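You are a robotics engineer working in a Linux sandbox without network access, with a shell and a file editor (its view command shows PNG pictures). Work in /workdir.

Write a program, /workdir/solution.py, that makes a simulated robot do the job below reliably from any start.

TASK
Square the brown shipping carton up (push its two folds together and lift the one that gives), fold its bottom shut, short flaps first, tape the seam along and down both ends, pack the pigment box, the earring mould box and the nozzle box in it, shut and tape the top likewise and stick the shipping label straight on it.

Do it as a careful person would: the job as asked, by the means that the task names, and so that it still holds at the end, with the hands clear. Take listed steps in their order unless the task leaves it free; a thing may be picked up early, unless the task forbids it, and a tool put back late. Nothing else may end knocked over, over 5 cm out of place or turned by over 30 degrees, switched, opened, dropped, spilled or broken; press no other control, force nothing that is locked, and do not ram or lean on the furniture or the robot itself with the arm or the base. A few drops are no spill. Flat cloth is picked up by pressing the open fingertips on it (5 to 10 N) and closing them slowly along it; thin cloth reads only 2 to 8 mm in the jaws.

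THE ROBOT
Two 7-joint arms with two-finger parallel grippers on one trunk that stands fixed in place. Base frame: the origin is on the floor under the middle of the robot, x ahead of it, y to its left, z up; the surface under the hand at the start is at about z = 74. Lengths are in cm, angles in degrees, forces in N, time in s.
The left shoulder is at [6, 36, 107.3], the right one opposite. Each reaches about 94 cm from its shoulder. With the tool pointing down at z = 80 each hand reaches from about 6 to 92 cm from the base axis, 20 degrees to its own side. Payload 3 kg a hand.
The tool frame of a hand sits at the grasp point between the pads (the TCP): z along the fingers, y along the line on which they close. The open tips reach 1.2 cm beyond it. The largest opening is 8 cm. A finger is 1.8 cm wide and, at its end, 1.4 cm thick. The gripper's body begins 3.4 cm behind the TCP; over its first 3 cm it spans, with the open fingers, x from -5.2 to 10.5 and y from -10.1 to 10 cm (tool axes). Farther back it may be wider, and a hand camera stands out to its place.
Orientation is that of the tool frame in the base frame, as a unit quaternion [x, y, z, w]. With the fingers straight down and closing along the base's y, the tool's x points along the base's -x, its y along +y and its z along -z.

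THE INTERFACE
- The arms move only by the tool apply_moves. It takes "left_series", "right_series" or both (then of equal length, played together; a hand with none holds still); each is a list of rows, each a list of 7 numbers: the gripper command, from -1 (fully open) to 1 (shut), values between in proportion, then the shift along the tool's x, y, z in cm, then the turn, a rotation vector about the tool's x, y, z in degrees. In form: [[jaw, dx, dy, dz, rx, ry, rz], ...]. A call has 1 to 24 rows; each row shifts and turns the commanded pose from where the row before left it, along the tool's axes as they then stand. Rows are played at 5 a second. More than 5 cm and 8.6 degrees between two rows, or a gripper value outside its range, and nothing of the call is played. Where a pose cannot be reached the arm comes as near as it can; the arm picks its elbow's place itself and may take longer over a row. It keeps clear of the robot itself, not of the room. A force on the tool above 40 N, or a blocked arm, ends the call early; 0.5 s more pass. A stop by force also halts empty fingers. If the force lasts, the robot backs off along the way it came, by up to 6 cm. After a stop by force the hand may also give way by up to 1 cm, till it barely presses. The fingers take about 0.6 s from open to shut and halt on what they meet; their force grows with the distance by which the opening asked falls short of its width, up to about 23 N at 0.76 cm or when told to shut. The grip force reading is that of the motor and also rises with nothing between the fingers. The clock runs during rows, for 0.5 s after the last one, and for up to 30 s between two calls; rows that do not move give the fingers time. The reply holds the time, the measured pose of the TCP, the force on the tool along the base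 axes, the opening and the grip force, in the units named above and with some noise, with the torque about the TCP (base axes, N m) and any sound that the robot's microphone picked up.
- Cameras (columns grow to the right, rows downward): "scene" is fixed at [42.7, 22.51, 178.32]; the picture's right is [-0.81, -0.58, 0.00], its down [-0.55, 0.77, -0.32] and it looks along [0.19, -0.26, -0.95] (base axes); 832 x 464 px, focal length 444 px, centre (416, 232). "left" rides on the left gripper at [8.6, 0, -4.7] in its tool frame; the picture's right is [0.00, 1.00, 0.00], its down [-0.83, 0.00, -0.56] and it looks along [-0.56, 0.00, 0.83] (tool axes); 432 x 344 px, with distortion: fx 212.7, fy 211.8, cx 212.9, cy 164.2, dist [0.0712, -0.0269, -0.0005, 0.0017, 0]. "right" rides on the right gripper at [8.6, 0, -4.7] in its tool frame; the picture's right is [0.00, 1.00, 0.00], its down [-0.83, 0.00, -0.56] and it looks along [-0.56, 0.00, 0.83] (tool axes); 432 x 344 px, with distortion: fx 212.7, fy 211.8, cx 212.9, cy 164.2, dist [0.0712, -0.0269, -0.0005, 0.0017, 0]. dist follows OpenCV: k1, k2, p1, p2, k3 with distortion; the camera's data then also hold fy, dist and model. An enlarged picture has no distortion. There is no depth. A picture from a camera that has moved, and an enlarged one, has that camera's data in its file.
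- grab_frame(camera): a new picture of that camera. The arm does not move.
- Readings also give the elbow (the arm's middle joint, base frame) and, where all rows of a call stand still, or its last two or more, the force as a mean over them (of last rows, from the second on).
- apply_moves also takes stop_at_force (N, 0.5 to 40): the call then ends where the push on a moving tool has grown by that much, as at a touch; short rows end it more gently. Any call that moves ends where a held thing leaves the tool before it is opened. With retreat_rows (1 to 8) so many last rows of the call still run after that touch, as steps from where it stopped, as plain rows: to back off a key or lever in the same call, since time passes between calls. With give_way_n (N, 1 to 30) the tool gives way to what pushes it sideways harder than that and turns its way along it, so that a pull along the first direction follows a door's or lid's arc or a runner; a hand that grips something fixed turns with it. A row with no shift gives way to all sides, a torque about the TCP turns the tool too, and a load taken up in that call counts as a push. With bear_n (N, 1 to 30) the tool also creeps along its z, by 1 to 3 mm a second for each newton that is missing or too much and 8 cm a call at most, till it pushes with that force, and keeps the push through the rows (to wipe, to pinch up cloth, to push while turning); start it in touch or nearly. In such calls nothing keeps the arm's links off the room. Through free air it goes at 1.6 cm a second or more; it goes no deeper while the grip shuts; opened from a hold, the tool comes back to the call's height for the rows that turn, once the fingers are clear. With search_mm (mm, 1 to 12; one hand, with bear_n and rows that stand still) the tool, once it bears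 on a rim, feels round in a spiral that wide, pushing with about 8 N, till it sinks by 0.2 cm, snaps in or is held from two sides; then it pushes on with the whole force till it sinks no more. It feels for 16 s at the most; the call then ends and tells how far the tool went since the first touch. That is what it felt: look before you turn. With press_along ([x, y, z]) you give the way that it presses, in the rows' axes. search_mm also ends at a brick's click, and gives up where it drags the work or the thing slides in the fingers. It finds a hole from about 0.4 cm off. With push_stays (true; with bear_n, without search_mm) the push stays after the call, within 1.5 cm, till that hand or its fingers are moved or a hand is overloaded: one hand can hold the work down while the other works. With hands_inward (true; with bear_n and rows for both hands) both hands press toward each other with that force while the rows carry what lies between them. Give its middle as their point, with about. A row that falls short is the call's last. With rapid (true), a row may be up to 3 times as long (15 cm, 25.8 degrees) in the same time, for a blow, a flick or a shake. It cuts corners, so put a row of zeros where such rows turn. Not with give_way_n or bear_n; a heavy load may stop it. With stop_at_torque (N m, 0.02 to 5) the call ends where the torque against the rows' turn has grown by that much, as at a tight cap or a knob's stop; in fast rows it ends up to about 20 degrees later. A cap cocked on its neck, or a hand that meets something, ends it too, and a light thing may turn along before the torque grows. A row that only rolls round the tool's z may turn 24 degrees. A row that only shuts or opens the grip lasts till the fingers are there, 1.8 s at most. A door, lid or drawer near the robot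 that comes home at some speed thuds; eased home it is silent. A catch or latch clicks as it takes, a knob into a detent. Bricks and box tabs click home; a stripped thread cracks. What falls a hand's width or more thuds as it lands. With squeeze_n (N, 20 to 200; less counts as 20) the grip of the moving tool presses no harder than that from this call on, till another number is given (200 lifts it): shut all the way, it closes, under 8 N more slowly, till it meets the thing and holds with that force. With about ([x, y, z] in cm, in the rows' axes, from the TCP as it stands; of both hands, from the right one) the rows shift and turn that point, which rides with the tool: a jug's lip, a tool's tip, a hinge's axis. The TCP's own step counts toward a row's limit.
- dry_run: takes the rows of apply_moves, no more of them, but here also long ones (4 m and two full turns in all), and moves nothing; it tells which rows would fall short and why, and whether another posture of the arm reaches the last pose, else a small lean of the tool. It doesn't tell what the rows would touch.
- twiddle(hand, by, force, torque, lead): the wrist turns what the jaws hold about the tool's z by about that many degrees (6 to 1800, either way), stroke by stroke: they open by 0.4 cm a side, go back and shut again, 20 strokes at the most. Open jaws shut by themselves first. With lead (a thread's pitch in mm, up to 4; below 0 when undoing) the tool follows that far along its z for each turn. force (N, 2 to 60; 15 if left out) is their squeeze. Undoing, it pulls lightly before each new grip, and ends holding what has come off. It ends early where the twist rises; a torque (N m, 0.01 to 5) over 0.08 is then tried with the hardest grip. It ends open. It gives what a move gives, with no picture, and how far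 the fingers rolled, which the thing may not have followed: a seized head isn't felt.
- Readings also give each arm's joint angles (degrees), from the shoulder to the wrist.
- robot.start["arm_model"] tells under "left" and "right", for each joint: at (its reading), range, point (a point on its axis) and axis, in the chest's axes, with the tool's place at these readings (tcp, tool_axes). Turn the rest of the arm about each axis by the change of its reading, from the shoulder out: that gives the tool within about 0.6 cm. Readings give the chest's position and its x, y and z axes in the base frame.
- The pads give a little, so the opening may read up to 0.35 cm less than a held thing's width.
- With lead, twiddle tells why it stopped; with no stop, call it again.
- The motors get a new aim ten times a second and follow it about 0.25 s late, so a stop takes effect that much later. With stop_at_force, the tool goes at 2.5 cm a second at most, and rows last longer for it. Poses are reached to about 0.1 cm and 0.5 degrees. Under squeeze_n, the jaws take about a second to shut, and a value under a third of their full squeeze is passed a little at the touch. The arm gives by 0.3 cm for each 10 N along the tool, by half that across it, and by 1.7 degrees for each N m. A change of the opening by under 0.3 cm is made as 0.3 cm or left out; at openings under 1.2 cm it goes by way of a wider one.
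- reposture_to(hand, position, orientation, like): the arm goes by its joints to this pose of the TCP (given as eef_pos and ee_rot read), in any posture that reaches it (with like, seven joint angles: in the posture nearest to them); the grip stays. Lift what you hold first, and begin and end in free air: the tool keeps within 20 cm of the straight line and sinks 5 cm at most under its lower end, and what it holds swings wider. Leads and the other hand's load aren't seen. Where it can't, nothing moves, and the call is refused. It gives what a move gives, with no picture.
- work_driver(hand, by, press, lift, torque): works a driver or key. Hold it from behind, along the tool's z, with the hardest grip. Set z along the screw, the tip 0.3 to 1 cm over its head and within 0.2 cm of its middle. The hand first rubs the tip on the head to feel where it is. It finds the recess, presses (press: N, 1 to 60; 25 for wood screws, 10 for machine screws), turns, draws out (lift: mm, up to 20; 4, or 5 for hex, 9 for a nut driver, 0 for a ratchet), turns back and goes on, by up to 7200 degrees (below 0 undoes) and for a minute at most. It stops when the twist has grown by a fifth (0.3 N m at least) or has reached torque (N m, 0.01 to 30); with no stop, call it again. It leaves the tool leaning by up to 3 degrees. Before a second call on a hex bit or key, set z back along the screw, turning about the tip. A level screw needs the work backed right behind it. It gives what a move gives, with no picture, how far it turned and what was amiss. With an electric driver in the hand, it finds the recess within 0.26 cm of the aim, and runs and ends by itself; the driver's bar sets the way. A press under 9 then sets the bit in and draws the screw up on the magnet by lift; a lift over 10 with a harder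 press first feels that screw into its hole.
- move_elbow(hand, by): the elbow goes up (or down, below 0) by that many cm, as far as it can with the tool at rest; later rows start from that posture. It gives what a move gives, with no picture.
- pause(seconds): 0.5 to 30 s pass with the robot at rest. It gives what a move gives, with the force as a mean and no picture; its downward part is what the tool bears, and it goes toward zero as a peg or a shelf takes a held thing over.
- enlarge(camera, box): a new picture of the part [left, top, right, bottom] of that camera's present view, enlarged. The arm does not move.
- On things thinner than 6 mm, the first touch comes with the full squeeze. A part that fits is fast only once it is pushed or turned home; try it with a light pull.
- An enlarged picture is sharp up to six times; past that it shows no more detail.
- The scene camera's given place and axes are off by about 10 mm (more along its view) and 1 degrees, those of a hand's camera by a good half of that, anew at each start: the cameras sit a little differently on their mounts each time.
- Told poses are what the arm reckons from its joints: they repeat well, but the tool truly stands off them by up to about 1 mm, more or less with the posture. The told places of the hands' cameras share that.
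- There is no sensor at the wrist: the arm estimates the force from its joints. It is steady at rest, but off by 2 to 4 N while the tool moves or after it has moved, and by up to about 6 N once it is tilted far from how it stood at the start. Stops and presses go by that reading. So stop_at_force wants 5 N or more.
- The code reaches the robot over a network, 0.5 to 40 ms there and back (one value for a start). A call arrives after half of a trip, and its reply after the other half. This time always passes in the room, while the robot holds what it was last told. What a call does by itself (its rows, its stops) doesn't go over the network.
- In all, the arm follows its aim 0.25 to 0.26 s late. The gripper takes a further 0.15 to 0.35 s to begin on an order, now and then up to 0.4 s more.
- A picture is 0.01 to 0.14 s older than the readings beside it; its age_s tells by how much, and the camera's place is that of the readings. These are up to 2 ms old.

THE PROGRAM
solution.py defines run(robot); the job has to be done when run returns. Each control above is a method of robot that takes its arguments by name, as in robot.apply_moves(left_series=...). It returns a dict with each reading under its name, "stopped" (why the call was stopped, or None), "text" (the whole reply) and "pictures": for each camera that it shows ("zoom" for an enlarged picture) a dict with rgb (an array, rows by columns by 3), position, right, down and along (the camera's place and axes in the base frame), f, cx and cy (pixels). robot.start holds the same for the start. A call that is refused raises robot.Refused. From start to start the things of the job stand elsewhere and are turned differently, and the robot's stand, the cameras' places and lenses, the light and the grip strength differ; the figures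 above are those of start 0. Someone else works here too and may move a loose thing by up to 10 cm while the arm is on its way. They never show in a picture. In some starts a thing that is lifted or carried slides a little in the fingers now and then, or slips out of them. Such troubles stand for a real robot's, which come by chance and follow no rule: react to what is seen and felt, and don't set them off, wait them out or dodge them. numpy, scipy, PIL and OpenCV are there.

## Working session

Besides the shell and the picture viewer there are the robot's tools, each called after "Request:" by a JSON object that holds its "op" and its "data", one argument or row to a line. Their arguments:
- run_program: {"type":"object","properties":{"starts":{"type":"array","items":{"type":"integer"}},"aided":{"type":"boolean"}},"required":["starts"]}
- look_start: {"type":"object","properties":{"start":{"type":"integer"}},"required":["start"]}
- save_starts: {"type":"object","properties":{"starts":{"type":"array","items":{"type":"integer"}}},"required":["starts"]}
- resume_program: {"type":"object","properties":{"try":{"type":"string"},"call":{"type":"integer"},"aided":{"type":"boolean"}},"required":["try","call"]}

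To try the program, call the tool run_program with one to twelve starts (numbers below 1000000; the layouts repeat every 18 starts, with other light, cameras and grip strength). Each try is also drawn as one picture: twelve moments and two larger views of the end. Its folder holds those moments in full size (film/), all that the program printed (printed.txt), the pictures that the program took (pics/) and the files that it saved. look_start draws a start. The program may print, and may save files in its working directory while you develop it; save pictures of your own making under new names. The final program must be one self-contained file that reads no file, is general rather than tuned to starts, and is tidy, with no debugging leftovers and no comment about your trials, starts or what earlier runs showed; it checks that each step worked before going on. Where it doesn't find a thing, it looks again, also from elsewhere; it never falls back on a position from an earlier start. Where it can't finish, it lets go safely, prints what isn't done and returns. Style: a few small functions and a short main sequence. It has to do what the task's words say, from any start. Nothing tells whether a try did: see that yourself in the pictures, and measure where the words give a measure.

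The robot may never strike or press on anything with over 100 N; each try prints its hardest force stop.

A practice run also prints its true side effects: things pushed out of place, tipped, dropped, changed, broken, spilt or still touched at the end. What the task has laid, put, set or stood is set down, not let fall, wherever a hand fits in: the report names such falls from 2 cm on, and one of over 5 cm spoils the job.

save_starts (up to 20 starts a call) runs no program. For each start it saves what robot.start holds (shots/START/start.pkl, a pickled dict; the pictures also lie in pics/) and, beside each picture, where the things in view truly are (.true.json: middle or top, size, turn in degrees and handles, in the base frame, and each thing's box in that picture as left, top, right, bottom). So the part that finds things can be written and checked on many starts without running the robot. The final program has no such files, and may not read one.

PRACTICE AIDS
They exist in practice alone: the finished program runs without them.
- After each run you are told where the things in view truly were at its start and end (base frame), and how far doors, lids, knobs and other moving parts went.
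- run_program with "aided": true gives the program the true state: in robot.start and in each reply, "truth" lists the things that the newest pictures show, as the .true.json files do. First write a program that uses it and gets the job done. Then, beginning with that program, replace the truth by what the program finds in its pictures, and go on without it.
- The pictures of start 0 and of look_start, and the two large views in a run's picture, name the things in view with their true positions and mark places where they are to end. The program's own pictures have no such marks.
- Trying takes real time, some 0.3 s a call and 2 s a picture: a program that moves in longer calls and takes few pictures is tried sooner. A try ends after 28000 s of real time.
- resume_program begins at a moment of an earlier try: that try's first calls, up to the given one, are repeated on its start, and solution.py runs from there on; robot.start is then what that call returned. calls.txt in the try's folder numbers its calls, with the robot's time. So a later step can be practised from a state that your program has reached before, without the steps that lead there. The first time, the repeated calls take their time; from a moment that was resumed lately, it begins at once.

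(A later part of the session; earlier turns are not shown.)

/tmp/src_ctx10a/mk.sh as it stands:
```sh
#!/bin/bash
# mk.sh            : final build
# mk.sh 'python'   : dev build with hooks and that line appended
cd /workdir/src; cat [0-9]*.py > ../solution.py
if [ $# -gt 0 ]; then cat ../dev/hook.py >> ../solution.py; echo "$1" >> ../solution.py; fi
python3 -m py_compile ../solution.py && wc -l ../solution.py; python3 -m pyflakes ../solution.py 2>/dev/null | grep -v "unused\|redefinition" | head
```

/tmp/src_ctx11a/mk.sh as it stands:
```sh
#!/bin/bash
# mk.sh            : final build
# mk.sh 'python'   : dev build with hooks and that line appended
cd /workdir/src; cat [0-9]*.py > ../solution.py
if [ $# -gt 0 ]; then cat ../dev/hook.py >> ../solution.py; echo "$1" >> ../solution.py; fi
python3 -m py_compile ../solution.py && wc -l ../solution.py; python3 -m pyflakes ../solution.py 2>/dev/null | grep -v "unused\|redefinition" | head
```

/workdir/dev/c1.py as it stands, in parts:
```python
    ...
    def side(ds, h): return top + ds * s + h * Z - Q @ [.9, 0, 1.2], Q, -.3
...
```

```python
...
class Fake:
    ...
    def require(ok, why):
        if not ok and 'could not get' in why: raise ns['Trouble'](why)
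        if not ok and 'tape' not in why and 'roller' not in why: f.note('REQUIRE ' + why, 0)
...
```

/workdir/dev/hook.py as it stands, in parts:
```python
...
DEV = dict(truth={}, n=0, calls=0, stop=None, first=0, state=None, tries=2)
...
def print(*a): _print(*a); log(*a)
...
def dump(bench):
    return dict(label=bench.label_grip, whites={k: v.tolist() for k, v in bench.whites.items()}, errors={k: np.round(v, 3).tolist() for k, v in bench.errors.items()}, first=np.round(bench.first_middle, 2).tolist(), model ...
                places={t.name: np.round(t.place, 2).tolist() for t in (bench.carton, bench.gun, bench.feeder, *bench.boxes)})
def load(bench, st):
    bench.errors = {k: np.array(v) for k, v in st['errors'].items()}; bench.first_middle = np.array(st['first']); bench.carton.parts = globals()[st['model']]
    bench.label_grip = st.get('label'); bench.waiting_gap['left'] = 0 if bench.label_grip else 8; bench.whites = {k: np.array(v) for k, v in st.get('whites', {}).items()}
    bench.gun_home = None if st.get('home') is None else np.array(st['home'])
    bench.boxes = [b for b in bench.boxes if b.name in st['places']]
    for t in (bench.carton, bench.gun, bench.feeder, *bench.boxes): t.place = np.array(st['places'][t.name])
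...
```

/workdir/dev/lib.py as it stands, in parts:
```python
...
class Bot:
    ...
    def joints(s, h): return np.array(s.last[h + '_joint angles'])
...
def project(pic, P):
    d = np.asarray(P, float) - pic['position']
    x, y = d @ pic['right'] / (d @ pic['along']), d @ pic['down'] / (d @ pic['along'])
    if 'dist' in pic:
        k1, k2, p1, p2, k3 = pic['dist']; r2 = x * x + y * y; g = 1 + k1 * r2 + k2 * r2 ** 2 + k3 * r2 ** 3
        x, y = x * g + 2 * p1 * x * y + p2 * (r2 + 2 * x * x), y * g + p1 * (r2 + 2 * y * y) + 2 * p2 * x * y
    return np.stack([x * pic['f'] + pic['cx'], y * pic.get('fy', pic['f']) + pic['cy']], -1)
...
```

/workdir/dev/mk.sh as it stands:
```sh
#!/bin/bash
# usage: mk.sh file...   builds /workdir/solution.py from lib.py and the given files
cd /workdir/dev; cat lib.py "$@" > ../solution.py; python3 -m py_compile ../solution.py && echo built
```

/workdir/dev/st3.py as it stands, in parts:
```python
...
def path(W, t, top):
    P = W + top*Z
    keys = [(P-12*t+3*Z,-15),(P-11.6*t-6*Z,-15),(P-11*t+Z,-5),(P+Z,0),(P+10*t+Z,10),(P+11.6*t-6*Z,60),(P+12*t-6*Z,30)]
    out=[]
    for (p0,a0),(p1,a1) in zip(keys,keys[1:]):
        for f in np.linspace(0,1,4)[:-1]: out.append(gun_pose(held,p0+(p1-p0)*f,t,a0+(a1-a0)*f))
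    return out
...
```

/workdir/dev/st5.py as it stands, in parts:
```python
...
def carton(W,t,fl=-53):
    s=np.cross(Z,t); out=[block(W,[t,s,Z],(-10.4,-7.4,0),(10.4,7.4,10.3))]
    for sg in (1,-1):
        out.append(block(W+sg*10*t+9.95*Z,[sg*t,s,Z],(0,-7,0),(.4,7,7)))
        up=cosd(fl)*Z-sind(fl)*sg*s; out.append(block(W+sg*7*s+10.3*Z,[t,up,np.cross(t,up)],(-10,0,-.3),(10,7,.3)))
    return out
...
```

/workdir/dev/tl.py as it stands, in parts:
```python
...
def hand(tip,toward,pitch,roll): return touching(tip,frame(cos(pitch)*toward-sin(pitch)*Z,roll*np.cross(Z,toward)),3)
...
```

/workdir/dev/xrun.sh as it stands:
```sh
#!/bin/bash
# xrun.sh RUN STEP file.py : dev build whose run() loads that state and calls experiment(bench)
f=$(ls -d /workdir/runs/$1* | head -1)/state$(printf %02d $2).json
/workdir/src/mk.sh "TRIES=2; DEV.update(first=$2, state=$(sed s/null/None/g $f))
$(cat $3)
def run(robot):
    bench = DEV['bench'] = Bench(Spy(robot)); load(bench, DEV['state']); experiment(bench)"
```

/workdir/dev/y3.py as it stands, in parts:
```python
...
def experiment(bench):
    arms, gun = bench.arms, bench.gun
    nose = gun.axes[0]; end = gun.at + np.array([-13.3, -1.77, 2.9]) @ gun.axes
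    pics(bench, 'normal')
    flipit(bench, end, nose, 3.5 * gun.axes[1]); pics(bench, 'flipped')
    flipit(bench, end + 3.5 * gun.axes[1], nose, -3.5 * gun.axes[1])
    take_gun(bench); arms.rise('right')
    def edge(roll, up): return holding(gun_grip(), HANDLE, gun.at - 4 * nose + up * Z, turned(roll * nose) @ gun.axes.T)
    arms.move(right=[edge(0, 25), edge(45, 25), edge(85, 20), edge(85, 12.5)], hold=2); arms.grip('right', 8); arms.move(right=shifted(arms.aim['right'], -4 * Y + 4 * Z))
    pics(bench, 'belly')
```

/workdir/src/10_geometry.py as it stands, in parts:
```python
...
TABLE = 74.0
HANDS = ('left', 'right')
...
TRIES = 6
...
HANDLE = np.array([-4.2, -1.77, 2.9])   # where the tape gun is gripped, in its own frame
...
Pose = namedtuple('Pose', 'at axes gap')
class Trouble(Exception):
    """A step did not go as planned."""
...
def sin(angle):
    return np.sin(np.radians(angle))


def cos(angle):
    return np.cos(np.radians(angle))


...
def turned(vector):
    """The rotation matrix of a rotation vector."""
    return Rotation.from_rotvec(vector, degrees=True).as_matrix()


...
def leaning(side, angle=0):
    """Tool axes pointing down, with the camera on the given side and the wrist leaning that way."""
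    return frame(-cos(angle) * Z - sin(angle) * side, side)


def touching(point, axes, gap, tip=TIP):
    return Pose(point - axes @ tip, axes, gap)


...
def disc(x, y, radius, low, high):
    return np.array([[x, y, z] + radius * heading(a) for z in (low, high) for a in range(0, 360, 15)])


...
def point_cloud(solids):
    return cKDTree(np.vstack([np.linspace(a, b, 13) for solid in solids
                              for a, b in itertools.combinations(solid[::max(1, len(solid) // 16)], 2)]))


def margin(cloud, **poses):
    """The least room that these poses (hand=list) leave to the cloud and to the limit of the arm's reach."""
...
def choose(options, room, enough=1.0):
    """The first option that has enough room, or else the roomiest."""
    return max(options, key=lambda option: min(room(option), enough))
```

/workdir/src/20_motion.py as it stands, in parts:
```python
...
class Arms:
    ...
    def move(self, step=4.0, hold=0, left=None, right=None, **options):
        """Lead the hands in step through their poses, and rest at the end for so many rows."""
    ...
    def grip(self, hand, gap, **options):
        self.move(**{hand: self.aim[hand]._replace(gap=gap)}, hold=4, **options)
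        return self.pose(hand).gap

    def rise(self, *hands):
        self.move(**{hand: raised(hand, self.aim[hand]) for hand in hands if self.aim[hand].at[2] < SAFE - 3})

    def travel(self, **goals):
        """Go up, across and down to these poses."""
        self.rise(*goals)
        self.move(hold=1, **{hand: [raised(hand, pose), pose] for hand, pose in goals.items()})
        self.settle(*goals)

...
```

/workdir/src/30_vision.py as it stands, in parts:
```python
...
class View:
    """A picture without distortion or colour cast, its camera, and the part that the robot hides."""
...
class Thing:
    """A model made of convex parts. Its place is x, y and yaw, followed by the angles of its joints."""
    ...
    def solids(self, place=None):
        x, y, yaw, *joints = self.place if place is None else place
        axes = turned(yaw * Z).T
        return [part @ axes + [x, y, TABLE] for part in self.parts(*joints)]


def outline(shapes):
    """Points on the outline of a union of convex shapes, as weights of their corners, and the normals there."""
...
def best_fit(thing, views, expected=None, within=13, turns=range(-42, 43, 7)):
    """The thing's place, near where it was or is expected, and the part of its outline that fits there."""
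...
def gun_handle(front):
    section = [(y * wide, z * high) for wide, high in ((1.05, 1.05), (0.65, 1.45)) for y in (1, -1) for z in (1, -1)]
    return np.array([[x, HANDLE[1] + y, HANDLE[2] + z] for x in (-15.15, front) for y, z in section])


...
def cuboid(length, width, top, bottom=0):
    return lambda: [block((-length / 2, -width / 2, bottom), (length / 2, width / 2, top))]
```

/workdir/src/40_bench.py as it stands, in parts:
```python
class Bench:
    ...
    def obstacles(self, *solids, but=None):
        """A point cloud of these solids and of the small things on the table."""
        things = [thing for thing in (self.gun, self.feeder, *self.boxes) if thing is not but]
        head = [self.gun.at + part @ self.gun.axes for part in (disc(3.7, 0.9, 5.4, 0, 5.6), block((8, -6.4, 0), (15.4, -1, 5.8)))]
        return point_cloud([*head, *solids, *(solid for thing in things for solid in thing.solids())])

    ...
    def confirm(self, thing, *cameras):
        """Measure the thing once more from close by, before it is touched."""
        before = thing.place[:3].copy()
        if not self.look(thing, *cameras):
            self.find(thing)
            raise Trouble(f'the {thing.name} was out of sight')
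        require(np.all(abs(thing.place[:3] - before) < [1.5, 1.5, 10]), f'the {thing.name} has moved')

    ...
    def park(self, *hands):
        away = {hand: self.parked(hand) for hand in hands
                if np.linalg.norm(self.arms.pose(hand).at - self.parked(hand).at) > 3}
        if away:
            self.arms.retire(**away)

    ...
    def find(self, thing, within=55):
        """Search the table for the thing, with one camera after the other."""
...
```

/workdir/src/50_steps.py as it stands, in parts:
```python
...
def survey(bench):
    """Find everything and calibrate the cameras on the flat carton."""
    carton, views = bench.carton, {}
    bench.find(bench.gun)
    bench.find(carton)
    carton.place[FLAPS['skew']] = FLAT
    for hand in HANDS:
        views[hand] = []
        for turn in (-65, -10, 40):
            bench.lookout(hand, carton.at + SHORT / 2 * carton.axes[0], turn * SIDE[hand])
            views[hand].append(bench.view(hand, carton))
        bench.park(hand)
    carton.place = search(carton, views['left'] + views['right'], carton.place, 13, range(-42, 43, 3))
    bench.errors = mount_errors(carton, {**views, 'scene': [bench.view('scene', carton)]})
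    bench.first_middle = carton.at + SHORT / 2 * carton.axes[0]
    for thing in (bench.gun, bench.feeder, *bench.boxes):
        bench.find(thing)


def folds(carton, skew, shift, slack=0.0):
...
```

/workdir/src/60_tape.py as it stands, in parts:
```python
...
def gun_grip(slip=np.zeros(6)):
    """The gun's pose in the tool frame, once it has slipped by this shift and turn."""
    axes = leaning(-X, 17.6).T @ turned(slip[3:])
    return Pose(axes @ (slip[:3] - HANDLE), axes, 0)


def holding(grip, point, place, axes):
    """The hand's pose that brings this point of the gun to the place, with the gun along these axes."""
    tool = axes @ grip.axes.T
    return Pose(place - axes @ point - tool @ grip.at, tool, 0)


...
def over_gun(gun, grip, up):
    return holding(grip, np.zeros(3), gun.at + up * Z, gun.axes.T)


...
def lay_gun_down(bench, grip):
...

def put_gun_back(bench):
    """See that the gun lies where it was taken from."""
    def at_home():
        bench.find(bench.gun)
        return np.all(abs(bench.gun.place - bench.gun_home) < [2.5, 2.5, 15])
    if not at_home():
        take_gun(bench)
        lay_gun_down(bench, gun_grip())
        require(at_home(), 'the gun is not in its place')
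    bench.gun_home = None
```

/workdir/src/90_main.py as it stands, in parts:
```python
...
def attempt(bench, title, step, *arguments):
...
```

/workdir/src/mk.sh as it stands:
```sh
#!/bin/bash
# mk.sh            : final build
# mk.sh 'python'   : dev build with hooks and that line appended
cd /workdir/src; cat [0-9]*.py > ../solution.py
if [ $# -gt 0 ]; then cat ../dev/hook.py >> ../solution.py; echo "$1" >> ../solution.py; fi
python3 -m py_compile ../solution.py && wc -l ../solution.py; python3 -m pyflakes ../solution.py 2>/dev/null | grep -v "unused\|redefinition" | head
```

View /workdir/runs/096_start17/film.png

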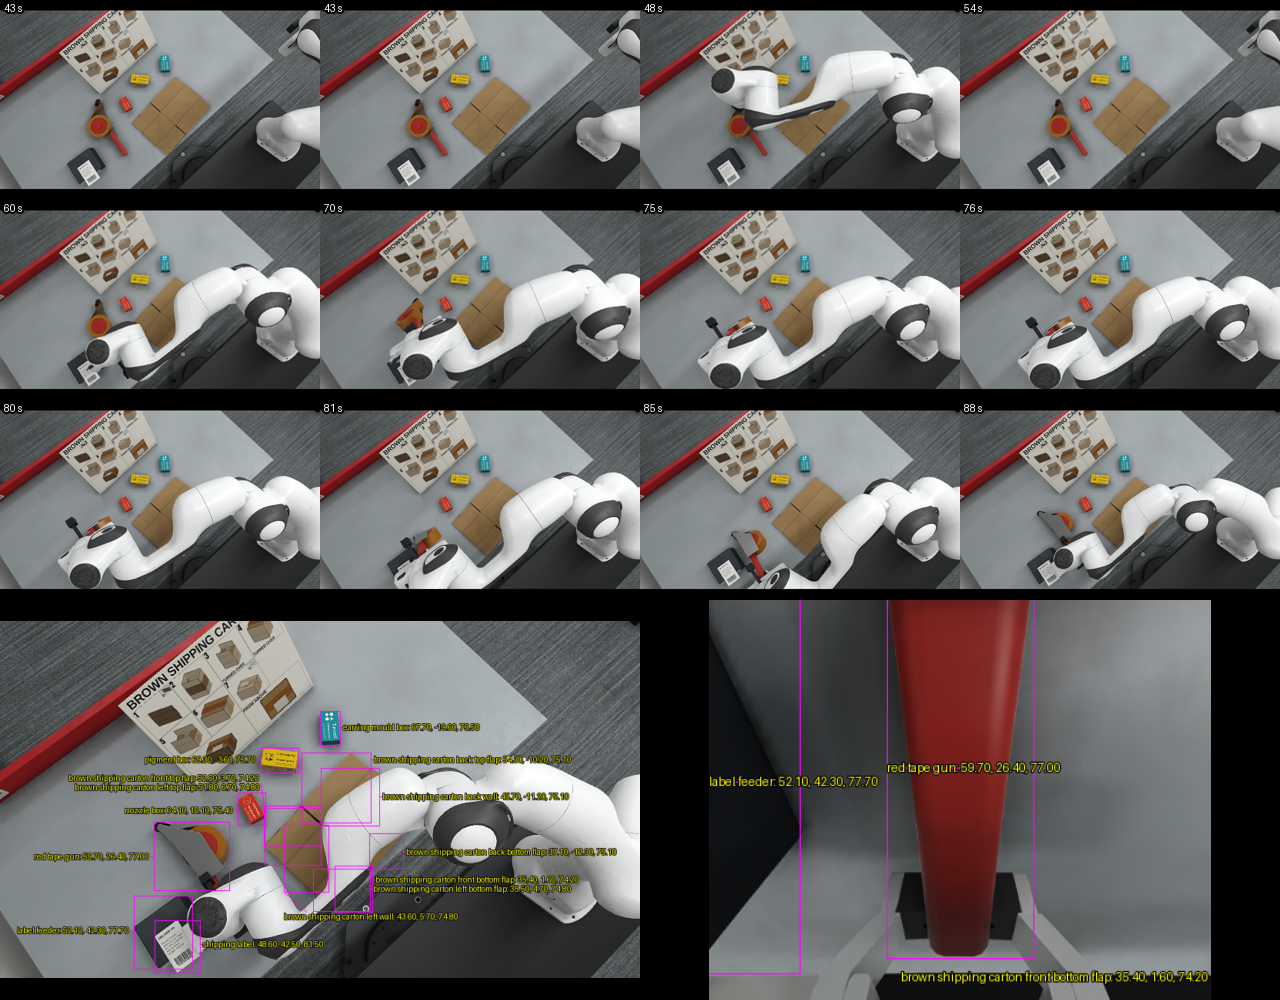

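```bash
cd /workdir; sed -i 's/-13.3, -1.77, 2.9/-13.3, -1.77, 3.6/; s/3.5 \* gun/0 * gun/g' dev/y3.py; dev/xrun.sh 091_start17 1 dev/y3.py
```

```text
1455 ../solution.py
```

Request:
{"op": "resume_program", "data": {
  "try": "091_start17",
  "call": 33,
  "aided": true
}}

```text
start 17: the program ran to its end; ended at 208 s after 81 calls; force stops 0; side effects: none; picture: runs/097_start17/film.png
truly, at the start (base frame, cm): brown shipping carton middle [44.0, 2.7, 74.2], turned -83.0 degrees; pigment box middle [69.3, -3.6, 75.7], turned -138.0 degrees; brown shipping carton inside top [39.6, 2.1, 81.3], turned -83.0 degrees; earring mould box middle [67.7, -19.6, 75.5], turned 143.0 degrees; nozzle box middle [64.1, 10.1, 75.4], turned 170.0 degrees; shipping label middle [48.6, 42.5, 81.5], turned -94.0 degrees; brown shipping carton back top flap middle [54.3, -10.2, 75.1], turned to 0.0 degrees (shut 90.0, open 0.0); label feeder middle [52.1, 42.3, 77.7], turned -94.0 degrees; red tape gun middle [59.4, 26.0, 76.9], turned -5.0 degrees; brown shipping carton back wall middle [45.7, -11.2, 75.1], turned to 178.0 degrees (shut 90.0, open 0.0); leaflet middle [88.5, -3.3, 87.3], turned -85.0 degrees; brown shipping carton front top flap middle [52.6, 3.7, 74.2], turned to 0.0 degrees (shut 90.0, open 0.0); brown shipping carton back bottom flap middle [37.1, -12.3, 75.1], turned to 0.0 degrees (shut 90.0, open 0.0); brown shipping carton left top flap middle [51.8, 6.7, 74.8], turned to 0.0 degrees (shut 90.0, open 0.0); brown shipping carton left wall middle [43.6, 5.7, 74.8], turned to 2.0 degrees (shut 90.0, open 0.0); brown shipping carton left bottom flap middle [35.5, 4.7, 74.8], turned to 0.0 degrees (shut 90.0, open 0.0)
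truly, at the end (base frame, cm): brown shipping carton middle [44.0, 2.7, 74.2], turned -83.0 degrees; pigment box middle [69.3, -3.6, 75.7], turned -138.0 degrees; brown shipping carton inside top [39.6, 2.1, 81.3], turned -83.0 degrees; earring mould box middle [67.7, -19.6, 75.5], turned 143.0 degrees; nozzle box middle [64.1, 10.1, 75.4], turned 170.0 degrees; shipping label middle [48.6, 42.5, 81.5], turned -94.0 degrees; label feeder middle [52.1, 42.3, 77.7], turned -94.0 degrees
truly, parts that move: brown shipping carton back top flap turns from 90 (shut) to 0 (open) degrees: 0 at the start, 0 to 0 on the way, 0 at the end; brown shipping carton back wall turns from 90 (shut) to 0 (open) degrees: 178 at the start, 178 to 178 on the way, 178 at the end; brown shipping carton front top flap turns from 90 (shut) to 0 (open) degrees: 0 at the start, 0 to 0 on the way, 0 at the end; brown shipping carton back bottom flap turns from 90 (shut) to 0 (open) degrees: 0 at the start, 0 to 0 on the way, 0 at the end; brown shipping carton left top flap turns from 90 (shut) to 0 (open) degrees: 0 at the start, 0 to 0 on the way, 0 at the end; brown shipping carton left wall turns from 90 (shut) to 0 (open) degrees: 2 at the start, 2 to 2 on the way, 2 at the end; brown shipping carton left bottom flap turns from 90 (shut) to 0 (open) degrees: 0 at the start, 0 to 0 on the way, 0 at the end; brown shipping carton right top flap turns from 90 (shut) to 0 (open) degrees: -0 at the start, -0 to -0 on the way, -0 at the end
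normal 39
up 45 [-0.6, 0.6, -6.2] [0.0, 0.35, -0.17] 2.21 [(array([  7.38,   1.24, -12.29]), -4.0)] []
twisted 48 [-1.1, -0.3, -5.5] [0.12, 0.19, 0.0] 2.21 [(array([  5.89,  -2.18, -12.87]), -4.0)] []
waited 50 [-1.1, -0.4, -5.5] [0.14, 0.18, 0.02] 2.21 [(array([  5.89,  -2.18, -12.88]), -4.0)] []
30 52 [-0.7, -0.1, -5.2] [0.2, 0.2, 0.02] 2.21 [(array([  5.88,  -2.14, -12.85]), -4.0)] []
45 54 [-0.2, 0.6, 3.2] [0.32, -0.08, -0.11] 2.21 [(array([  9.53,  -2.25, -10.42]), -3.0)] []
57 56 [0.0, 0.9, 0.3] [0.3, -0.31, -0.05] 2.21 [(array([11.75, -2.5 , -7.92]), -4.0)] []
down 58 [0.1, -0.1, -1.5] [0.17, -0.2, 0.0] 2.21 [(array([14.  , -2.76, -0.34]), -4.0)] []
flipped 69
up 75 [-0.8, 0.7, -5.5] [0.02, -0.11, -0.05] 2.21 [(array([  0.57,  -1.83, -14.66]), -5.0)] []
twisted 78 [1.0, 0.6, -4.4] [0.16, 0.43, -0.14] 2.21 [(array([  4.18,   1.44, -13.95]), -4.0)] []
waited 80 [1.1, 0.6, -4.4] [0.15, 0.44, -0.15] 2.21 [(array([  4.18,   1.44, -13.95]), -4.0)] []
30 82 [0.0, 0.4, 6.3] [-0.24, -0.17, -0.2] 2.21 [(array([  5.88,   1.1 , -13.43]), -7.0)] []
45 84 [-0.6, 1.0, 2.3] [-0.39, -0.2, -0.15] 2.21 [(array([ 10.57,   0.78, -10.39]), -5.0)] []
57 86 [-0.3, 0.2, -0.9] [-0.26, -0.24, 0.05] 2.21 [(array([12.81,  0.55, -7.71]), -5.0)] []
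down 88 [0.1, 0.1, -1.3] [-0.27, -0.16, -0.13] 2.21 [(array([14.77,  0.5 ,  0.  ]), -5.0)] []
belly 114
```

```bash
cd /workdir; cat > dev/gv.py <<'E'
import sys, glob, pickle, numpy as np, cv2
ns = {}; exec(compile(''.join(open(f).read() for f in sorted(glob.glob('/workdir/src/[0-9]*.py'))), 'solution', 'exec'), ns); globals().update({k: v for k, v in ns.items() if k[0] != '_'})
def views(f):
    out = []
    for d in pickle.load(open(f, 'rb')):
        v = View.__new__(View); v.__dict__ = d; v.tints = {}; out.append(v)
    return out
def crop(v, at, im=None):
    im = np.clip(v.rgb * 150, 0, 255).astype(np.uint8) if im is None else im; c = v.project(np.array(at, float))
    return cv2.resize(cv2.getRectSubPix(im, (200, 200), tuple(map(float, c))), None, fx=1.5, fy=1.5)[..., ::-1]
if __name__ == '__main__':
    cv2.imwrite('/tmp/m.png', np.hstack([np.vstack([crop(v, (59, 26, 77)) for v in views(f)]) for f in sys.argv[1:]]))
E
python3 dev/gv.py runs/097_start17/{normal,flipped,belly}.pkl
```

```text
(no output)
```

View /tmp/m.png

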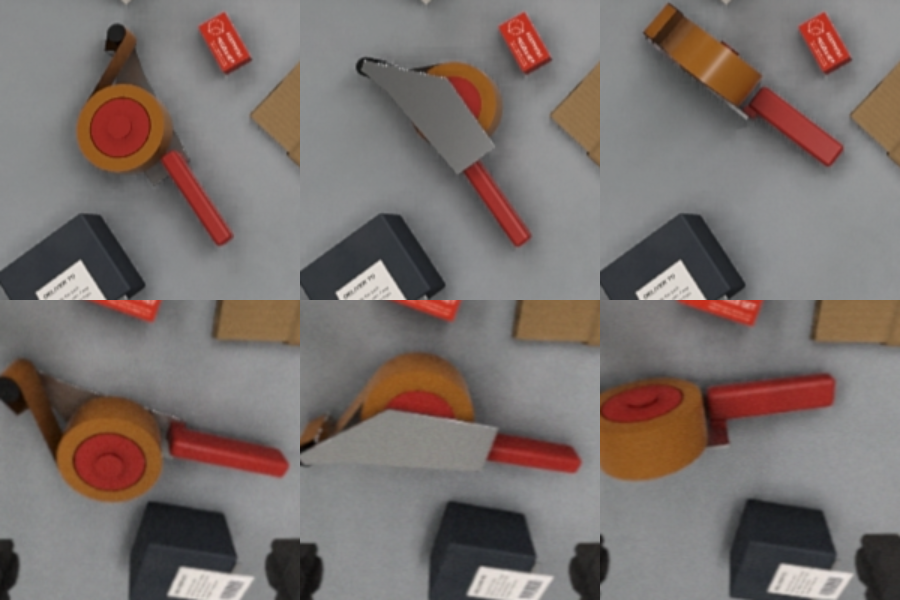

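```bash
cd /workdir; cat > dev/gv2.py <<'E'
from gv import *
import time
np.set_printoptions(precision=2, suppress=True)
ns['HUES']['amber'] = (17, 27, 0.55)
def fallen_gun(roll, pitch, rest):
    reel, axes = disc(3.7, 0.88, 5.4, 0.5, 5.3), turned(pitch * Y) @ turned(roll * X)
    parts = [gun_handle(-4.3), reel[reel[:, 1] > 1.5]] if roll == 180 else [gun_handle(-2.2), reel]
    return lambda: [(part - [0, -1.77, 2.9]) @ axes.T + rest * Z for part in parts]
W = {'flip': fallen_gun(180, 0, 2.9), 'belly': fallen_gun(90, -6.7, 2.85), 'back': fallen_gun(-90, -21, 6.5), 'nose': fallen_gun(-90, 50, 10)}
if __name__ == '__main__':
  ims = []
  for f in sys.argv[1:]:
    V = views(f); col = []
    for v in V:
        res = {}; t0 = time.time()
        for name, parts in [('normal', tape_gun), *W.items()]:
            t = Thing('g', 'red' if name == 'normal' else 'amber', parts, (59, 26, -5)); t.place, q = best_fit(t, [v], within=30, turns=range(-180, 180, 10)); res[name] = t, q
        print(f[-12:], '%.1fs' % (time.time() - t0), *[f'{n} {t.place.round(1)} {q:.2f};' for n, (t, q) in res.items()])
        t = max(res.values(), key=lambda r: r[1])[0]; im = np.clip(v.rgb * 150, 0, 255).astype(np.uint8); d = [v.project(s) for s in t.solids()]; w, n = outline(d)
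        for p in w @ np.vstack(d): cv2.circle(im, tuple(np.int32(np.round(p))), 0, (0, 0, 255), -1)
        col.append(crop(v, (59, 26, 77), im))
    ims.append(np.vstack(col))
  cv2.imwrite('/tmp/m.png', np.hstack(ims))
E
cd dev; python3 gv2.py ../runs/097_start17/{normal,flipped,belly}.pkl; python3 - <<'E'
from gv import *
for v in views('../runs/097_start17/normal.pkl'):
    hsv=cv2.cvtColor(v.rgb, cv2.COLOR_RGB2HSV)
    for p in ((67.6,26.3,79.3),(50,8,75)): c=v.project(np.array(p)).astype(int); print(hsv[c[1],c[0]])
E
```

```text
7/normal.pkl 0.7s normal [59.3 26.2 -4.6] 1.00; flip [60.7 22.9 94.4] 0.31; belly [59.2 24.6 -2.5] 0.30; back [58.5 24.8 -1.8] 0.33; nose [ 64.   26.7 111.5] 0.30;
7/normal.pkl 0.6s normal [59.4 26.2 -4.5] 0.97; flip [59.4 24.4 -4.5] 0.42; belly [60.  24.3 -9.1] 0.58; back [58.9 24.8 -6. ] 0.37; nose [ 61.2  23.2 105. ] 0.25;
/flipped.pkl 0.6s normal [57.7 26.9 -3.3] 0.53; flip [59.4 25.1 -2.5] 0.74; belly [ 59.3  24.  -10.5] 0.19; back [ 57.8  22.2 -21.9] 0.20; nose [64.8 19.9 11.7] 0.18;
/flipped.pkl 0.6s normal [60.3 26.4 -2. ] 0.42; flip [59.2 24.9 -0.8] 0.74; belly [59.7 24.7 -6.6] 0.31; back [ 58.1  22.2 -17.9] 0.38; nose [63.6 14.2 89.7] 0.20;
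17/belly.pkl 0.6s normal [66.  22.6  7.2] 0.28; flip [64.8 25.5 31.1] 0.27; belly [66.2 21.7 12.7] 0.86; back [65.5 21.6 12.8] 0.78; nose [69.7 22.6 14. ] 0.67;
17/belly.pkl 0.6s normal [  60.2   17.7 -165.3] 0.26; flip [65.9 24.5 30.2] 0.19; belly [66.4 21.8 13.3] 0.71; back [65.5 21.7 14.4] 0.65; nose [ 58.7  13.7 127. ] 0.10;
[30.95101     0.7949598   0.98136646]
[31.773554    0.47598052  0.91925466]
[28.586792   0.7580803  1.0213743]
[33.912716    0.49332306  0.8832671 ]
```

View /tmp/m.png

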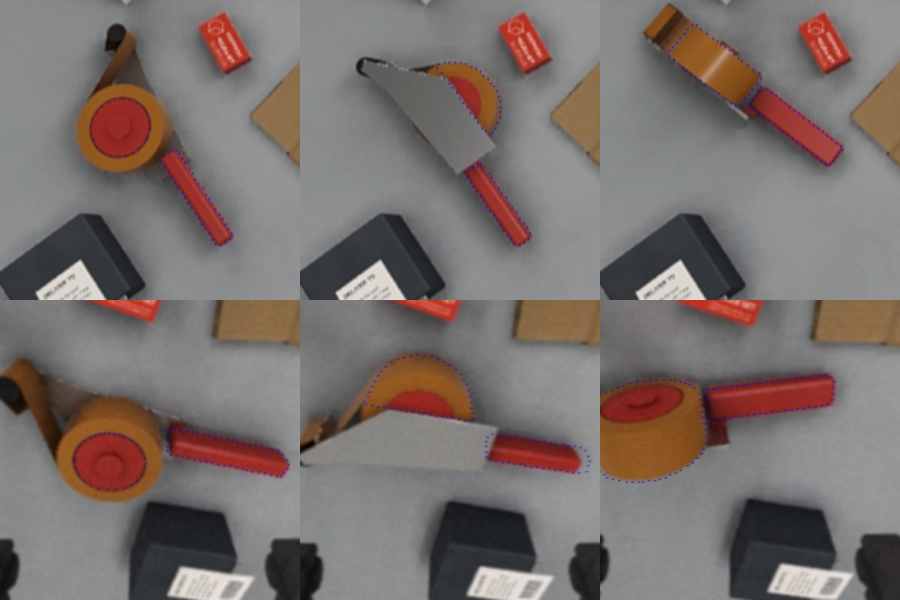

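```bash
cd /workdir; sed -n '/^_locate = locate/,/^def run/p' dev/hook.py | cut -c1-260
```

```text
_locate = locate
def locate(thing, views, **k):
    DEV['q'] = []; ok = _locate(thing, views, **k); DEV['n'] += 1; t = true_place(thing)
    e = '' if t is None else np.r_[thing.place[:2] - t[:2], (thing.place[2] - t[2] + 45) % 90 - 45]
    ang = ' '.join(f"{''.join(w[0] for w in n.split()[1:]).upper()}={x['now']:.0f}" for n, x in sorted(DEV['truth'].items()) if 'now' in x and n.startswith('carton') and abs(x['now']) > 3 and abs(x['now'] - 90) > 2.5) if thing.name == 'carton' else ''
    log('  L%d' % DEV['n'], thing.name[:7], 'q%.2f' % max(DEV['q']), np.round(thing.place).astype(int), 'err', e, ang)
    cv2.imwrite('L%03d.jpg' % DEV['n'], np.hstack([overlay(v, thing.solids()) for v in views]))
    return ok
_measure_grip = measure_grip
def measure_grip(bench):
    views = []; old = bench.view
    bench.view = lambda *a: views.append(old(*a)) or views[-1]
    try: g = _measure_grip(bench)
    finally: del bench.view
    p = bench.arms.pose('right'); DEV['n'] += 1
    cv2.imwrite('L%03d.jpg' % DEV['n'], np.hstack([overlay(v, [p.at + (g.at + x @ g.axes.T) @ p.axes.T for x in [gun_handle(-4.05)]]) for v in views]))
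    t = DEV['truth'].get('red tape gun'); tr = ''
    if t and 'handles' in t:
        cen = p.axes.T @ (np.array(t['centre']) - p.at); d = cen - p.axes.T @ (np.array(t['handles'][0]) - p.at); a = unit(d * [1, 0, 1]); tr = cen + 14.15 * a - 5.05 * Y
    log('  L%d grip q%.2f roller' % (DEV['n'], DEV['q'][-1]), g.at + g.axes @ ROLLER, 'true', tr); DEV['grip'] = g
    return g
_seen = seen_inside
def seen_inside(bench, box, camera):
    ns = np.nansum; got = []
    np.nansum = lambda a: got.append(ns(a)) or got[-1]
    try: r = _seen(bench, box, camera)
    finally: np.nansum = ns
    log('  inside', box.name[:7], camera, '%.1f' % got[-1]); return r
def dump(bench):
    return dict(label=bench.label_grip, whites={k: v.tolist() for k, v in bench.whites.items()}, errors={k: np.round(v, 3).tolist() for k, v in bench.errors.items()}, first=np.round(bench.first_middle, 2).tolist(), model=bench.carton.parts.__name__, home=None 
                places={t.name: np.round(t.place, 2).tolist() for t in (bench.carton, bench.gun, bench.feeder, *bench.boxes)})
def load(bench, st):
    bench.errors = {k: np.array(v) for k, v in st['errors'].items()}; bench.first_middle = np.array(st['first']); bench.carton.parts = globals()[st['model']]
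    bench.label_grip = st.get('label'); bench.waiting_gap['left'] = 0 if bench.label_grip else 8; bench.whites = {k: np.array(v) for k, v in st.get('whites', {}).items()}
    bench.gun_home = None if st.get('home') is None else np.array(st['home'])
    bench.boxes = [b for b in bench.boxes if b.name in st['places']]
    for t in (bench.carton, bench.gun, bench.feeder, *bench.boxes): t.place = np.array(st['places'][t.name])
def run(robot):
```

```bash
cd /workdir/dev; python3 - <<'E'
from gv2 import *
V=views('../runs/097_start17/flipped.pkl')
def fg(roll,pitch,cut):
    reel, axes = disc(3.7, 0.88, 5.4, 0.5, 5.3), turned(pitch * Y) @ turned(roll * X)
    parts = [gun_handle(-4.3), reel[reel[:, 1] > cut]]
    return lambda: [(part - [0, -1.77, 2.9]) @ axes.T + (2.9+3.7*sin(pitch)) * Z for part in parts]
for roll,pitch,cut in [(180,0,1.5),(180,-2.5,1.5),(180,-4.5,1.5),(180,-4.5,0.5),(175,-4.5,1.5),(185,-4.5,1.5)]:
    t=Thing('g','amber',fg(roll,pitch,cut),(59,26,-5))
    print(roll,pitch,cut,*['%s %.2f;'%best_fit(t,v) for v in ([V[0]],[V[1]],V)])
E
```

```text
180 0 1.5 [59.35 25.09 -2.52] 0.74; [59.21 24.88 -0.76] 0.74; [59.23 24.92 -1.31] 0.62;
180 -2.5 1.5 [59.63 25.19 -2.55] 0.74; [59.36 24.98 -2.34] 0.74; [59.35 25.01 -2.71] 0.68;
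180 -4.5 1.5 [59.88 25.25 -2.61] 0.72; [59.5  25.07 -3.7 ] 0.78; [59.44 25.07 -3.65] 0.78;
180 -4.5 0.5 [59.78 25.3  -2.48] 0.68; [59.5  25.11 -3.49] 0.63; [59.48 25.15 -3.23] 0.65;
175 -4.5 1.5 [59.89 25.3  -2.  ] 0.61; [59.46 25.05 -3.83] 0.60; [59.43 25.05 -3.73] 0.60;
185 -4.5 1.5 [59.39 25.16 -3.34] 0.84; [59.41 25.31 -2.56] 0.79; [59.45 25.19 -3.13] 0.84;
```

```bash
cd /workdir; python3 - <<'E'
import sys; sys.path.insert(0,'dev'); from ed import sub
sub('30', '''    """A model made of convex parts. Its place is x, y and yaw, followed by the angles of its joints."""
''', '''    """A model made of convex parts. Its place is x, y and yaw, followed by the angles of its joints.

    The other ways in which it may come to lie are given as a colour and a model each.
    """
''')
sub('30', "self.other_ways = [parts, *other_ways] if other_ways else []", "self.ways = [(colour, parts), *other_ways] if other_ways else []")
sub('30', '''    fits = {thing.parts: best_fit(thing, views, **limits)}
    if fits[thing.parts][1] < 0.7:
        fits.update({parts: best_fit(Thing('', thing.colour, parts, thing.place), views, **limits) for parts in thing.other_ways})
    parts = max(fits, key=lambda parts: fits[parts][1] + 0.1 * (parts is thing.parts))
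    if fits[parts][1] > 0.5:
        thing.parts, thing.place = parts, fits[parts][0]
    return fits[parts][1] > 0.5
''', '''    before = thing.colour, thing.parts
    fits = {before: best_fit(thing, views, **limits)}
    if fits[before][1] < 0.7:
        fits.update({way: best_fit(Thing('', *way, thing.place), views, **limits) for way in thing.ways})
    best = max(fits, key=lambda way: fits[way][1] + 0.1 * (way == before))
    if fits[best][1] > 0.5:
        (thing.colour, thing.parts), thing.place = best, fits[best][0]
    return fits[best][1] > 0.5
''')
sub('30', "        'red': (4, 14, 0.42)}", "        'red': (4, 14, 0.42), 'red or amber': (17, 27, 0.55)}")
sub('30', '''def feeder_top():''', '''def fallen_gun(roll, pitch, height):
    """The colour and model of the handle and the tape roll of a gun that has fallen over, about the handle's line."""
    reel, axes = disc(3.7, 0.88, 5.4, 0.5, 5.3), turned(pitch * Y) @ turned(roll * X)
    parts = [gun_handle(-4.3), reel[reel[:, 1] > 1.5]] if roll > 90 else [gun_handle(-2.2), reel]
    return 'red or amber', lambda: [(part - HANDLE * (Y + Z)) @ axes.T + height * Z for part in parts]


UPSIDE_DOWN = fallen_gun(183, -4.5, 2.6)
ON_EDGE = [fallen_gun(90, -7, 2.85), fallen_gun(-90, -21, 6.5), fallen_gun(-90, 50, 10)]


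def feeder_top():''')
sub('40', "Thing('tape gun', 'red', tape_gun)", "Thing('tape gun', 'red', tape_gun, other_ways=[UPSIDE_DOWN, *ON_EDGE])")
sub('40', "other_ways=[cuboid(length, height, width)])", "other_ways=[(colour, cuboid(length, height, width))])")
sub('40', '''        return point_cloud([*head, *solids,''', '''        return point_cloud([*head * (but is not self.gun), *solids,''')
sub('40', '''        self.park(*HANDS)
        for camera in ('scene', 'right', 'left'):''', '''        self.park(*HANDS)
        turns = range(-176, 181, 8) if thing is self.gun else range(-88, 89, 8)
        for camera in ('scene', 'right', 'left'):''')
sub('40', "within=within, turns=range(-88, 89, 8))", "within=within, turns=turns)")
sub('60', '''def take_gun(bench):
    arms, gun = bench.arms, bench.gun
    bench.find(gun)
''', '''def tip_gun_over(bench, cloud):
    """Push a gun that stands on its edge onto its side."""
    gun = bench.gun
    top = gun.solids()[1].mean(0) * (X + Y) + (TABLE + 9) * Z
    push = choose([gun.axes[1], -gun.axes[1]], lambda way: cloud.query(top + 9 * way - 6 * Z)[0], 7)
    bench.arms.travel(right=touching(top - 7 * push, leaning(gun.axes[0]), 0))
    bench.arms.move(1, 4, right=touching(top + 2.5 * push, leaning(gun.axes[0]), 0))


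def turn_gun_up(bench, cloud):
    """Lift the gun by the end of its handle, spin it the right side up and lay it down nose first."""
    arms, gun = bench.arms, bench.gun

    def by_end(lying, height, spin=0):
        end = lying.solids()[0][:8].mean(0) * (X + Y) + 2.3 * lying.axes[0]
        return Pose(end + (TABLE + height) * Z, leaning(-lying.axes[0]) @ turned(spin * Z), 0)

    def hanging(lying, tilt, spin, up=0):
        at = by_end(lying, 3.6 + 28 * cos(tilt) + up).at + (16 - 30 * sin(tilt)) * lying.axes[0]
        return Pose(at, leaning(-lying.axes[0], 28) @ turned(spin * Z), 0)
    arms.travel(right=by_end(gun, 16)._replace(gap=5))
    bench.confirm(gun, 'right')
    grasp = choose([by_end(gun, height) for height in (2.3, 3.5)], lambda pose: margin(cloud, right=[pose]), 0.3)
    arms.move(1.5, 1, right=grasp._replace(gap=5))
    require(arms.grip('right', 0, squeeze_n=200) > 1.2, 'the gun is not in the fingers')
    goal = bench.gun_home if np.linalg.norm(gun.at - bench.gun_home.at) < 20 else gun
    spin = 180 * (gun.parts is not tape_gun)
    arms.move(1.5, 1, right=[hanging(gun, 15, 0, 6), hanging(goal, 15, spin, 6),
                             *(hanging(goal, tilt, spin) for tilt in (15, 30, 45, 57)), by_end(goal, 3.8, spin)])
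    arms.grip('right', 5)


def find_gun(bench):
    """Find the gun, and see to it that it lies the right side up with room for the hand."""
    gun, cloud = bench.gun, bench.obstacles(*bench.carton.solids(), but=bench.gun)
    for _ in range(TRIES):
        bench.find(gun, 42)
        bench.gun_home = bench.gun_home or Thing('', '', tape_gun, gun.place)
        here, at_home = (margin(cloud, right=[over_gun(lying, gun_grip(), 0)]) for lying in (gun, bench.gun_home))
        if (gun.colour, gun.parts) in ON_EDGE:
            tip_gun_over(bench, cloud)
        elif gun.parts is not tape_gun or here < min(at_home - 0.5, 0):
            turn_gun_up(bench, cloud)
        else:
            return
    raise Trouble('the gun does not come to lie right')


def take_gun(bench):
    arms, gun = bench.arms, bench.gun
    find_gun(bench)
''')
E
grep -n "gun_home" src/*.py dev/hook.py | cut -c1-200
```

```text
src/40_bench.py:15:        self.first_middle = self.gun_home = self.label_grip = None
src/60_tape.py:54:    goal = bench.gun_home if np.linalg.norm(gun.at - bench.gun_home.at) < 20 else gun
src/60_tape.py:66:        bench.gun_home = bench.gun_home or Thing('', '', tape_gun, gun.place)
src/60_tape.py:67:        here, at_home = (margin(cloud, right=[over_gun(lying, gun_grip(), 0)]) for lying in (gun, bench.gun_home))
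src/60_tape.py:83:    bench.gun_home = gun.place.copy() if bench.gun_home is None else bench.gun_home
src/60_tape.py:91:    gun.place = bench.gun_home.copy()
src/60_tape.py:195:        return np.all(abs(bench.gun.place - bench.gun_home) < [2.5, 2.5, 15])
src/60_tape.py:200:    bench.gun_home = None
dev/hook.py:81:    return dict(label=bench.label_grip, whites={k: v.tolist() for k, v in bench.whites.items()}, errors={k: np.round(v, 3).tolist() for k, v in bench.errors.items()}, first=np.round(ben
dev/hook.py:86:    bench.gun_home = None if st.get('home') is None else np.array(st['home'])
```

```bash
cd /workdir; python3 - <<'E'
import sys; sys.path.insert(0,'dev'); from ed import sub
sub('60', "        bench.gun_home = bench.gun_home or Thing('', '', tape_gun, gun.place)\n", "")
sub('60', "    bench.gun_home = gun.place.copy() if bench.gun_home is None else bench.gun_home\n", "    if off_home(bench) < 1.5:\n        bench.gun_home.place = gun.place.copy()\n")
sub('60', "    gun.place = bench.gun_home.copy()\n", "    gun.place = bench.gun_home.place.copy()\n")
sub('60', "def tip_gun_over(bench, cloud):", '''def off_home(bench):
    return np.linalg.norm(bench.gun.solids()[0] - bench.gun_home.solids()[0], axis=1).max()


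def tip_gun_over(bench, cloud):''')
s=open('src/60_tape.py').read()
s=s[:s.index('def put_gun_back')]+'''def put_gun_back(bench):
    find_gun(bench)
    if off_home(bench) > 3.5:
        take_gun(bench)
        lay_gun_down(bench, gun_grip())
        find_gun(bench)
    require(off_home(bench) <= 3.5, 'the gun is not in its place')
'''
open('src/60_tape.py','w').write(s)
sub('50', '''    for thing in (bench.gun, bench.feeder, *bench.boxes):
        bench.find(thing)
''', '''    for thing in (bench.gun, bench.feeder, *bench.boxes):
        bench.find(thing)
    bench.gun_home = Thing('place of the gun', 'red', tape_gun, bench.gun.place)
''')
s=open('dev/hook.py').read()
s=s.replace("bench.gun_home.tolist()","bench.gun_home.place.tolist()").replace("np.round(bench.gun_home, 2)","np.round(bench.gun_home.place, 2)").replace("None if st.get('home') is None else np.array(st['home'])","Thing('', 'red', tape_gun, st.get('home') or st['places']['tape gun'])")
open('dev/hook.py','w').write(s)
E
grep -o "home=.*" dev/hook.py; cat > dev/y4.py <<'E'
def experiment(bench):
    arms, gun = bench.arms, bench.gun
    for roll, up, back in ((85, 12.5, -4), (-85, 12.5, 4), (-85, 20, 4)):
        take_gun(bench); arms.rise('right'); nose = gun.axes[0]
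        def edge(roll, up): return holding(gun_grip(), HANDLE, gun.at - 4 * nose + up * Z, turned(roll * nose) @ gun.axes.T)
        with contextlib.suppress(Trouble): arms.move(right=[edge(0, 25), edge(roll / 2, 20), edge(roll, up)], hold=2)
        arms.grip('right', 8); bench.park('right')
        print('put back', roll, attempt(bench, 'put back', put_gun_back), DEV['calls'])
E
python3 -c "
import json; print(json.load(open('runs/091_start1/state01.json'))['call'])"; dev/xrun.sh 091_start1 1 dev/y4.py
```

```text
home=None if bench.gun_home is None else bench.gun_home.place.tolist(),
34
1499 ../solution.py
```

Request:
{"op": "resume_program", "data": {
  "try": "091_start1",
  "call": 34,
  "aided": true
}}

```text
start 1: the program crashed; ended at 262 s after 97 calls; force stops 0; side effects: none; picture: runs/098_start1/film.png
truly, at the start (base frame, cm): pigment box middle [60.6, -15.7, 75.7], turned -90.0 degrees; brown shipping carton inside top [31.6, -18.5, 81.3], turned -73.0 degrees; earring mould box middle [62.2, -27.9, 75.5], turned -140.0 degrees; nozzle box middle [56.8, -7.1, 75.4], turned -175.0 degrees; shipping label middle [39.1, 32.7, 81.5], turned -78.0 degrees; brown shipping carton back wall middle [40.1, -30.5, 75.1], turned to 178.0 degrees (shut 90.0, open 0.0); brown shipping carton back top flap middle [48.3, -27.9, 75.1], turned to 0.0 degrees (shut 90.0, open 0.0); red tape gun middle [44.1, 11.6, 76.9], turned -4.0 degrees; brown shipping carton back bottom flap middle [31.8, -33.1, 75.1], turned to 0.0 degrees (shut 90.0, open 0.0); brown shipping carton front top flap middle [44.1, -14.6, 74.2], turned to 0.0 degrees (shut 90.0, open 0.0); brown shipping carton left top flap middle [42.8, -11.8, 74.8], turned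 to 0.0 degrees (shut 90.0, open 0.0); brown shipping carton left wall middle [35.0, -14.3, 74.8], turned to 2.0 degrees (shut 90.0, open 0.0); brown shipping carton front bottom flap middle [27.6, -19.8, 74.2], turned to 0.0 degrees (shut 90.0, open 0.0); brown shipping carton left bottom flap middle [27.1, -16.8, 74.8], turned to 0.0 degrees (shut 90.0, open 0.0); leaflet middle [79.0, -15.9, 87.3], turned -91.0 degrees; label feeder middle [42.6, 33.5, 77.7], turned -78.0 degrees
truly, at the end (base frame, cm): brown shipping carton middle [35.9, -17.2, 74.2], turned -73.0 degrees; pigment box middle [60.6, -15.7, 75.7], turned -90.0 degrees; brown shipping carton inside top [31.6, -18.5, 81.3], turned -73.0 degrees; earring mould box middle [62.2, -27.9, 75.5], turned -140.0 degrees; nozzle box middle [56.8, -7.1, 75.4], turned -175.0 degrees; shipping label middle [39.1, 32.7, 81.5], turned -78.0 degrees; red tape gun middle [39.2, 13.4, 78.9], turned 14.0 degrees; brown shipping carton left top flap middle [42.8, -11.8, 74.8], turned to 0.0 degrees (shut 90.0, open 0.0); label feeder middle [42.6, 33.5, 77.7], turned -78.0 degrees; brown shipping carton front top flap middle [44.1, -14.6, 74.2], turned to 0.0 degrees (shut 90.0, open 0.0); brown shipping carton left wall middle [35.0, -14.3, 74.8], turned to 2.0 degrees (shut 90.0, open 0.0); brown shipping carton left bottom flap middle [27.1, -16.8, 74.8], turned to 0.0 degrees (shut 90.0, open 0.0); brown shipping carton front bottom flap middle [27.6, -19.8, 74.2], turned to 0.0 degrees (shut 90.0, open 0.0); brown shipping carton back top flap middle [48.3, -27.9, 75.1], turned to 0.0 degrees (shut 90.0, open 0.0); brown shipping carton back wall middle [40.1, -30.5, 75.1], turned to 178.0 degrees (shut 90.0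, open 0.0); leaflet middle [79.0, -15.9, 87.3], turned -91.0 degrees
truly, parts that move: brown shipping carton back wall turns from 90 (shut) to 0 (open) degrees: 178 at the start, 178 to 178 on the way, 178 at the end; brown shipping carton back top flap turns from 90 (shut) to 0 (open) degrees: 0 at the start, 0 to 0 on the way, 0 at the end; brown shipping carton back bottom flap turns from 90 (shut) to 0 (open) degrees: 0 at the start, 0 to 0 on the way, 0 at the end; brown shipping carton front top flap turns from 90 (shut) to 0 (open) degrees: 0 at the start, 0 to 0 on the way, 0 at the end; brown shipping carton left top flap turns from 90 (shut) to 0 (open) degrees: 0 at the start, 0 to 0 on the way, 0 at the end; brown shipping carton left wall turns from 90 (shut) to 0 (open) degrees: 2 at the start, 2 to 2 on the way, 2 at the end; brown shipping carton front bottom flap turns from 90 (shut) to 0 (open) degrees: 0 at the start, 0 to 0 on the way, 0 at the end; brown shipping carton left bottom flap turns from 90 (shut) to 0 (open) degrees: 0 at the start, 0 to 0 on the way, 0 at the end
put back 85 True 63
Trying to put back: the gun does not come to lie right
Trying to put back: the gun does not come to lie right
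put back -85 False 119
Traceback (most recent call last):
  File "solution.py", line 1499, in run
    bench = DEV['bench'] = Bench(Spy(robot)); load(bench, DEV['state']); experiment(bench)
                                                                         ~~~~~~~~~~^^^^^^^
  File "solution.py", line 1493, in experiment
    take_gun(bench); arms.rise('right'); nose = gun.axes[0]
    ~~~~~~~~^^^^^^^
  File "solution.py", line 1052, in take_gun
    find_gun(bench)
    ~~~~~~~~^^^^^^^
  File "solution.py", line 1047, in find_gun
    raise Trouble('the gun does not come to lie right')
<run_path>.Trouble: the gun does not come to lie right
```

```bash
cd /workdir; cut -c1-200 runs/098*/log.txt
```

```text
  L1 tape gu q1.00 [44 12 -4] err  
  L2 tape gu q0.96 [44 12 -4] err [-0.1   0.17 -0.36] 
   . 43 experiment:1495  right hand out of reach, approached as far as the arm can: row 11 (row 11: joint 6 at its end (1 is at the shoulder); short by 1.2 cm and 7.0 degrees)
  L3 tape gu q0.98 [42 16  8] err [ 0.16 -0.03 -0.33] 
  L4 tape gu q1.00 [42 16  8] err [ 0.14 -0.   -0.16] 
  L5 tape gu q0.99 [42 16  8] err [-0.12  0.09 -0.15] 
  L6 tape gu q0.98 [44 12 -5] err [ 0.17  0.05 -0.55] 
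put back 85 True 63
  L7 tape gu q1.00 [44 12 -5] err [ 0.16  0.05 -0.56] 
  L8 tape gu q0.95 [44 12 -5] err [-0.12  0.16 -0.53] 
   . 72 experiment:1495 r[ 0  4 -3]
  L9 tape gu q0.62 [36 13  1] err [-3.33  1.42  5.38] 
  L10 tape gu q0.71 [ 35   8 -16] err [-0.48  0.19 -0.36] 
Trying to put back: the gun does not come to lie right
  L11 carton q1.00 [ 36 -17 -73   2] err [-0.03  0.07  0.17] BW=178
  L12 tape gu q0.69 [37 13  4] err [-0.48 -0.05 -0.55] 
  L13 tape gu q0.72 [ 37   8 -12] err [-0.37  0.08 -1.02] 
Trying to put back: the gun does not come to lie right
put back -85 False 119
  L14 tape gu q0.70 [37 13 10] err [-0.46 -0.12 -0.2 ] 
  L15 tape gu q0.73 [38  8 -7] err [-0.51  0.01 -0.3 ] 
```

```bash
cd /workdir/runs/098_start1; python3 -c "
import cv2,numpy as np
cv2.imwrite('/tmp/m.png',cv2.resize(np.hstack([cv2.imread('L%03d.jpg'%i)[120:330,110:320] for i in (9,10,12)]),None,fx=1.6,fy=1.6))"
```

```text
(no output)
```

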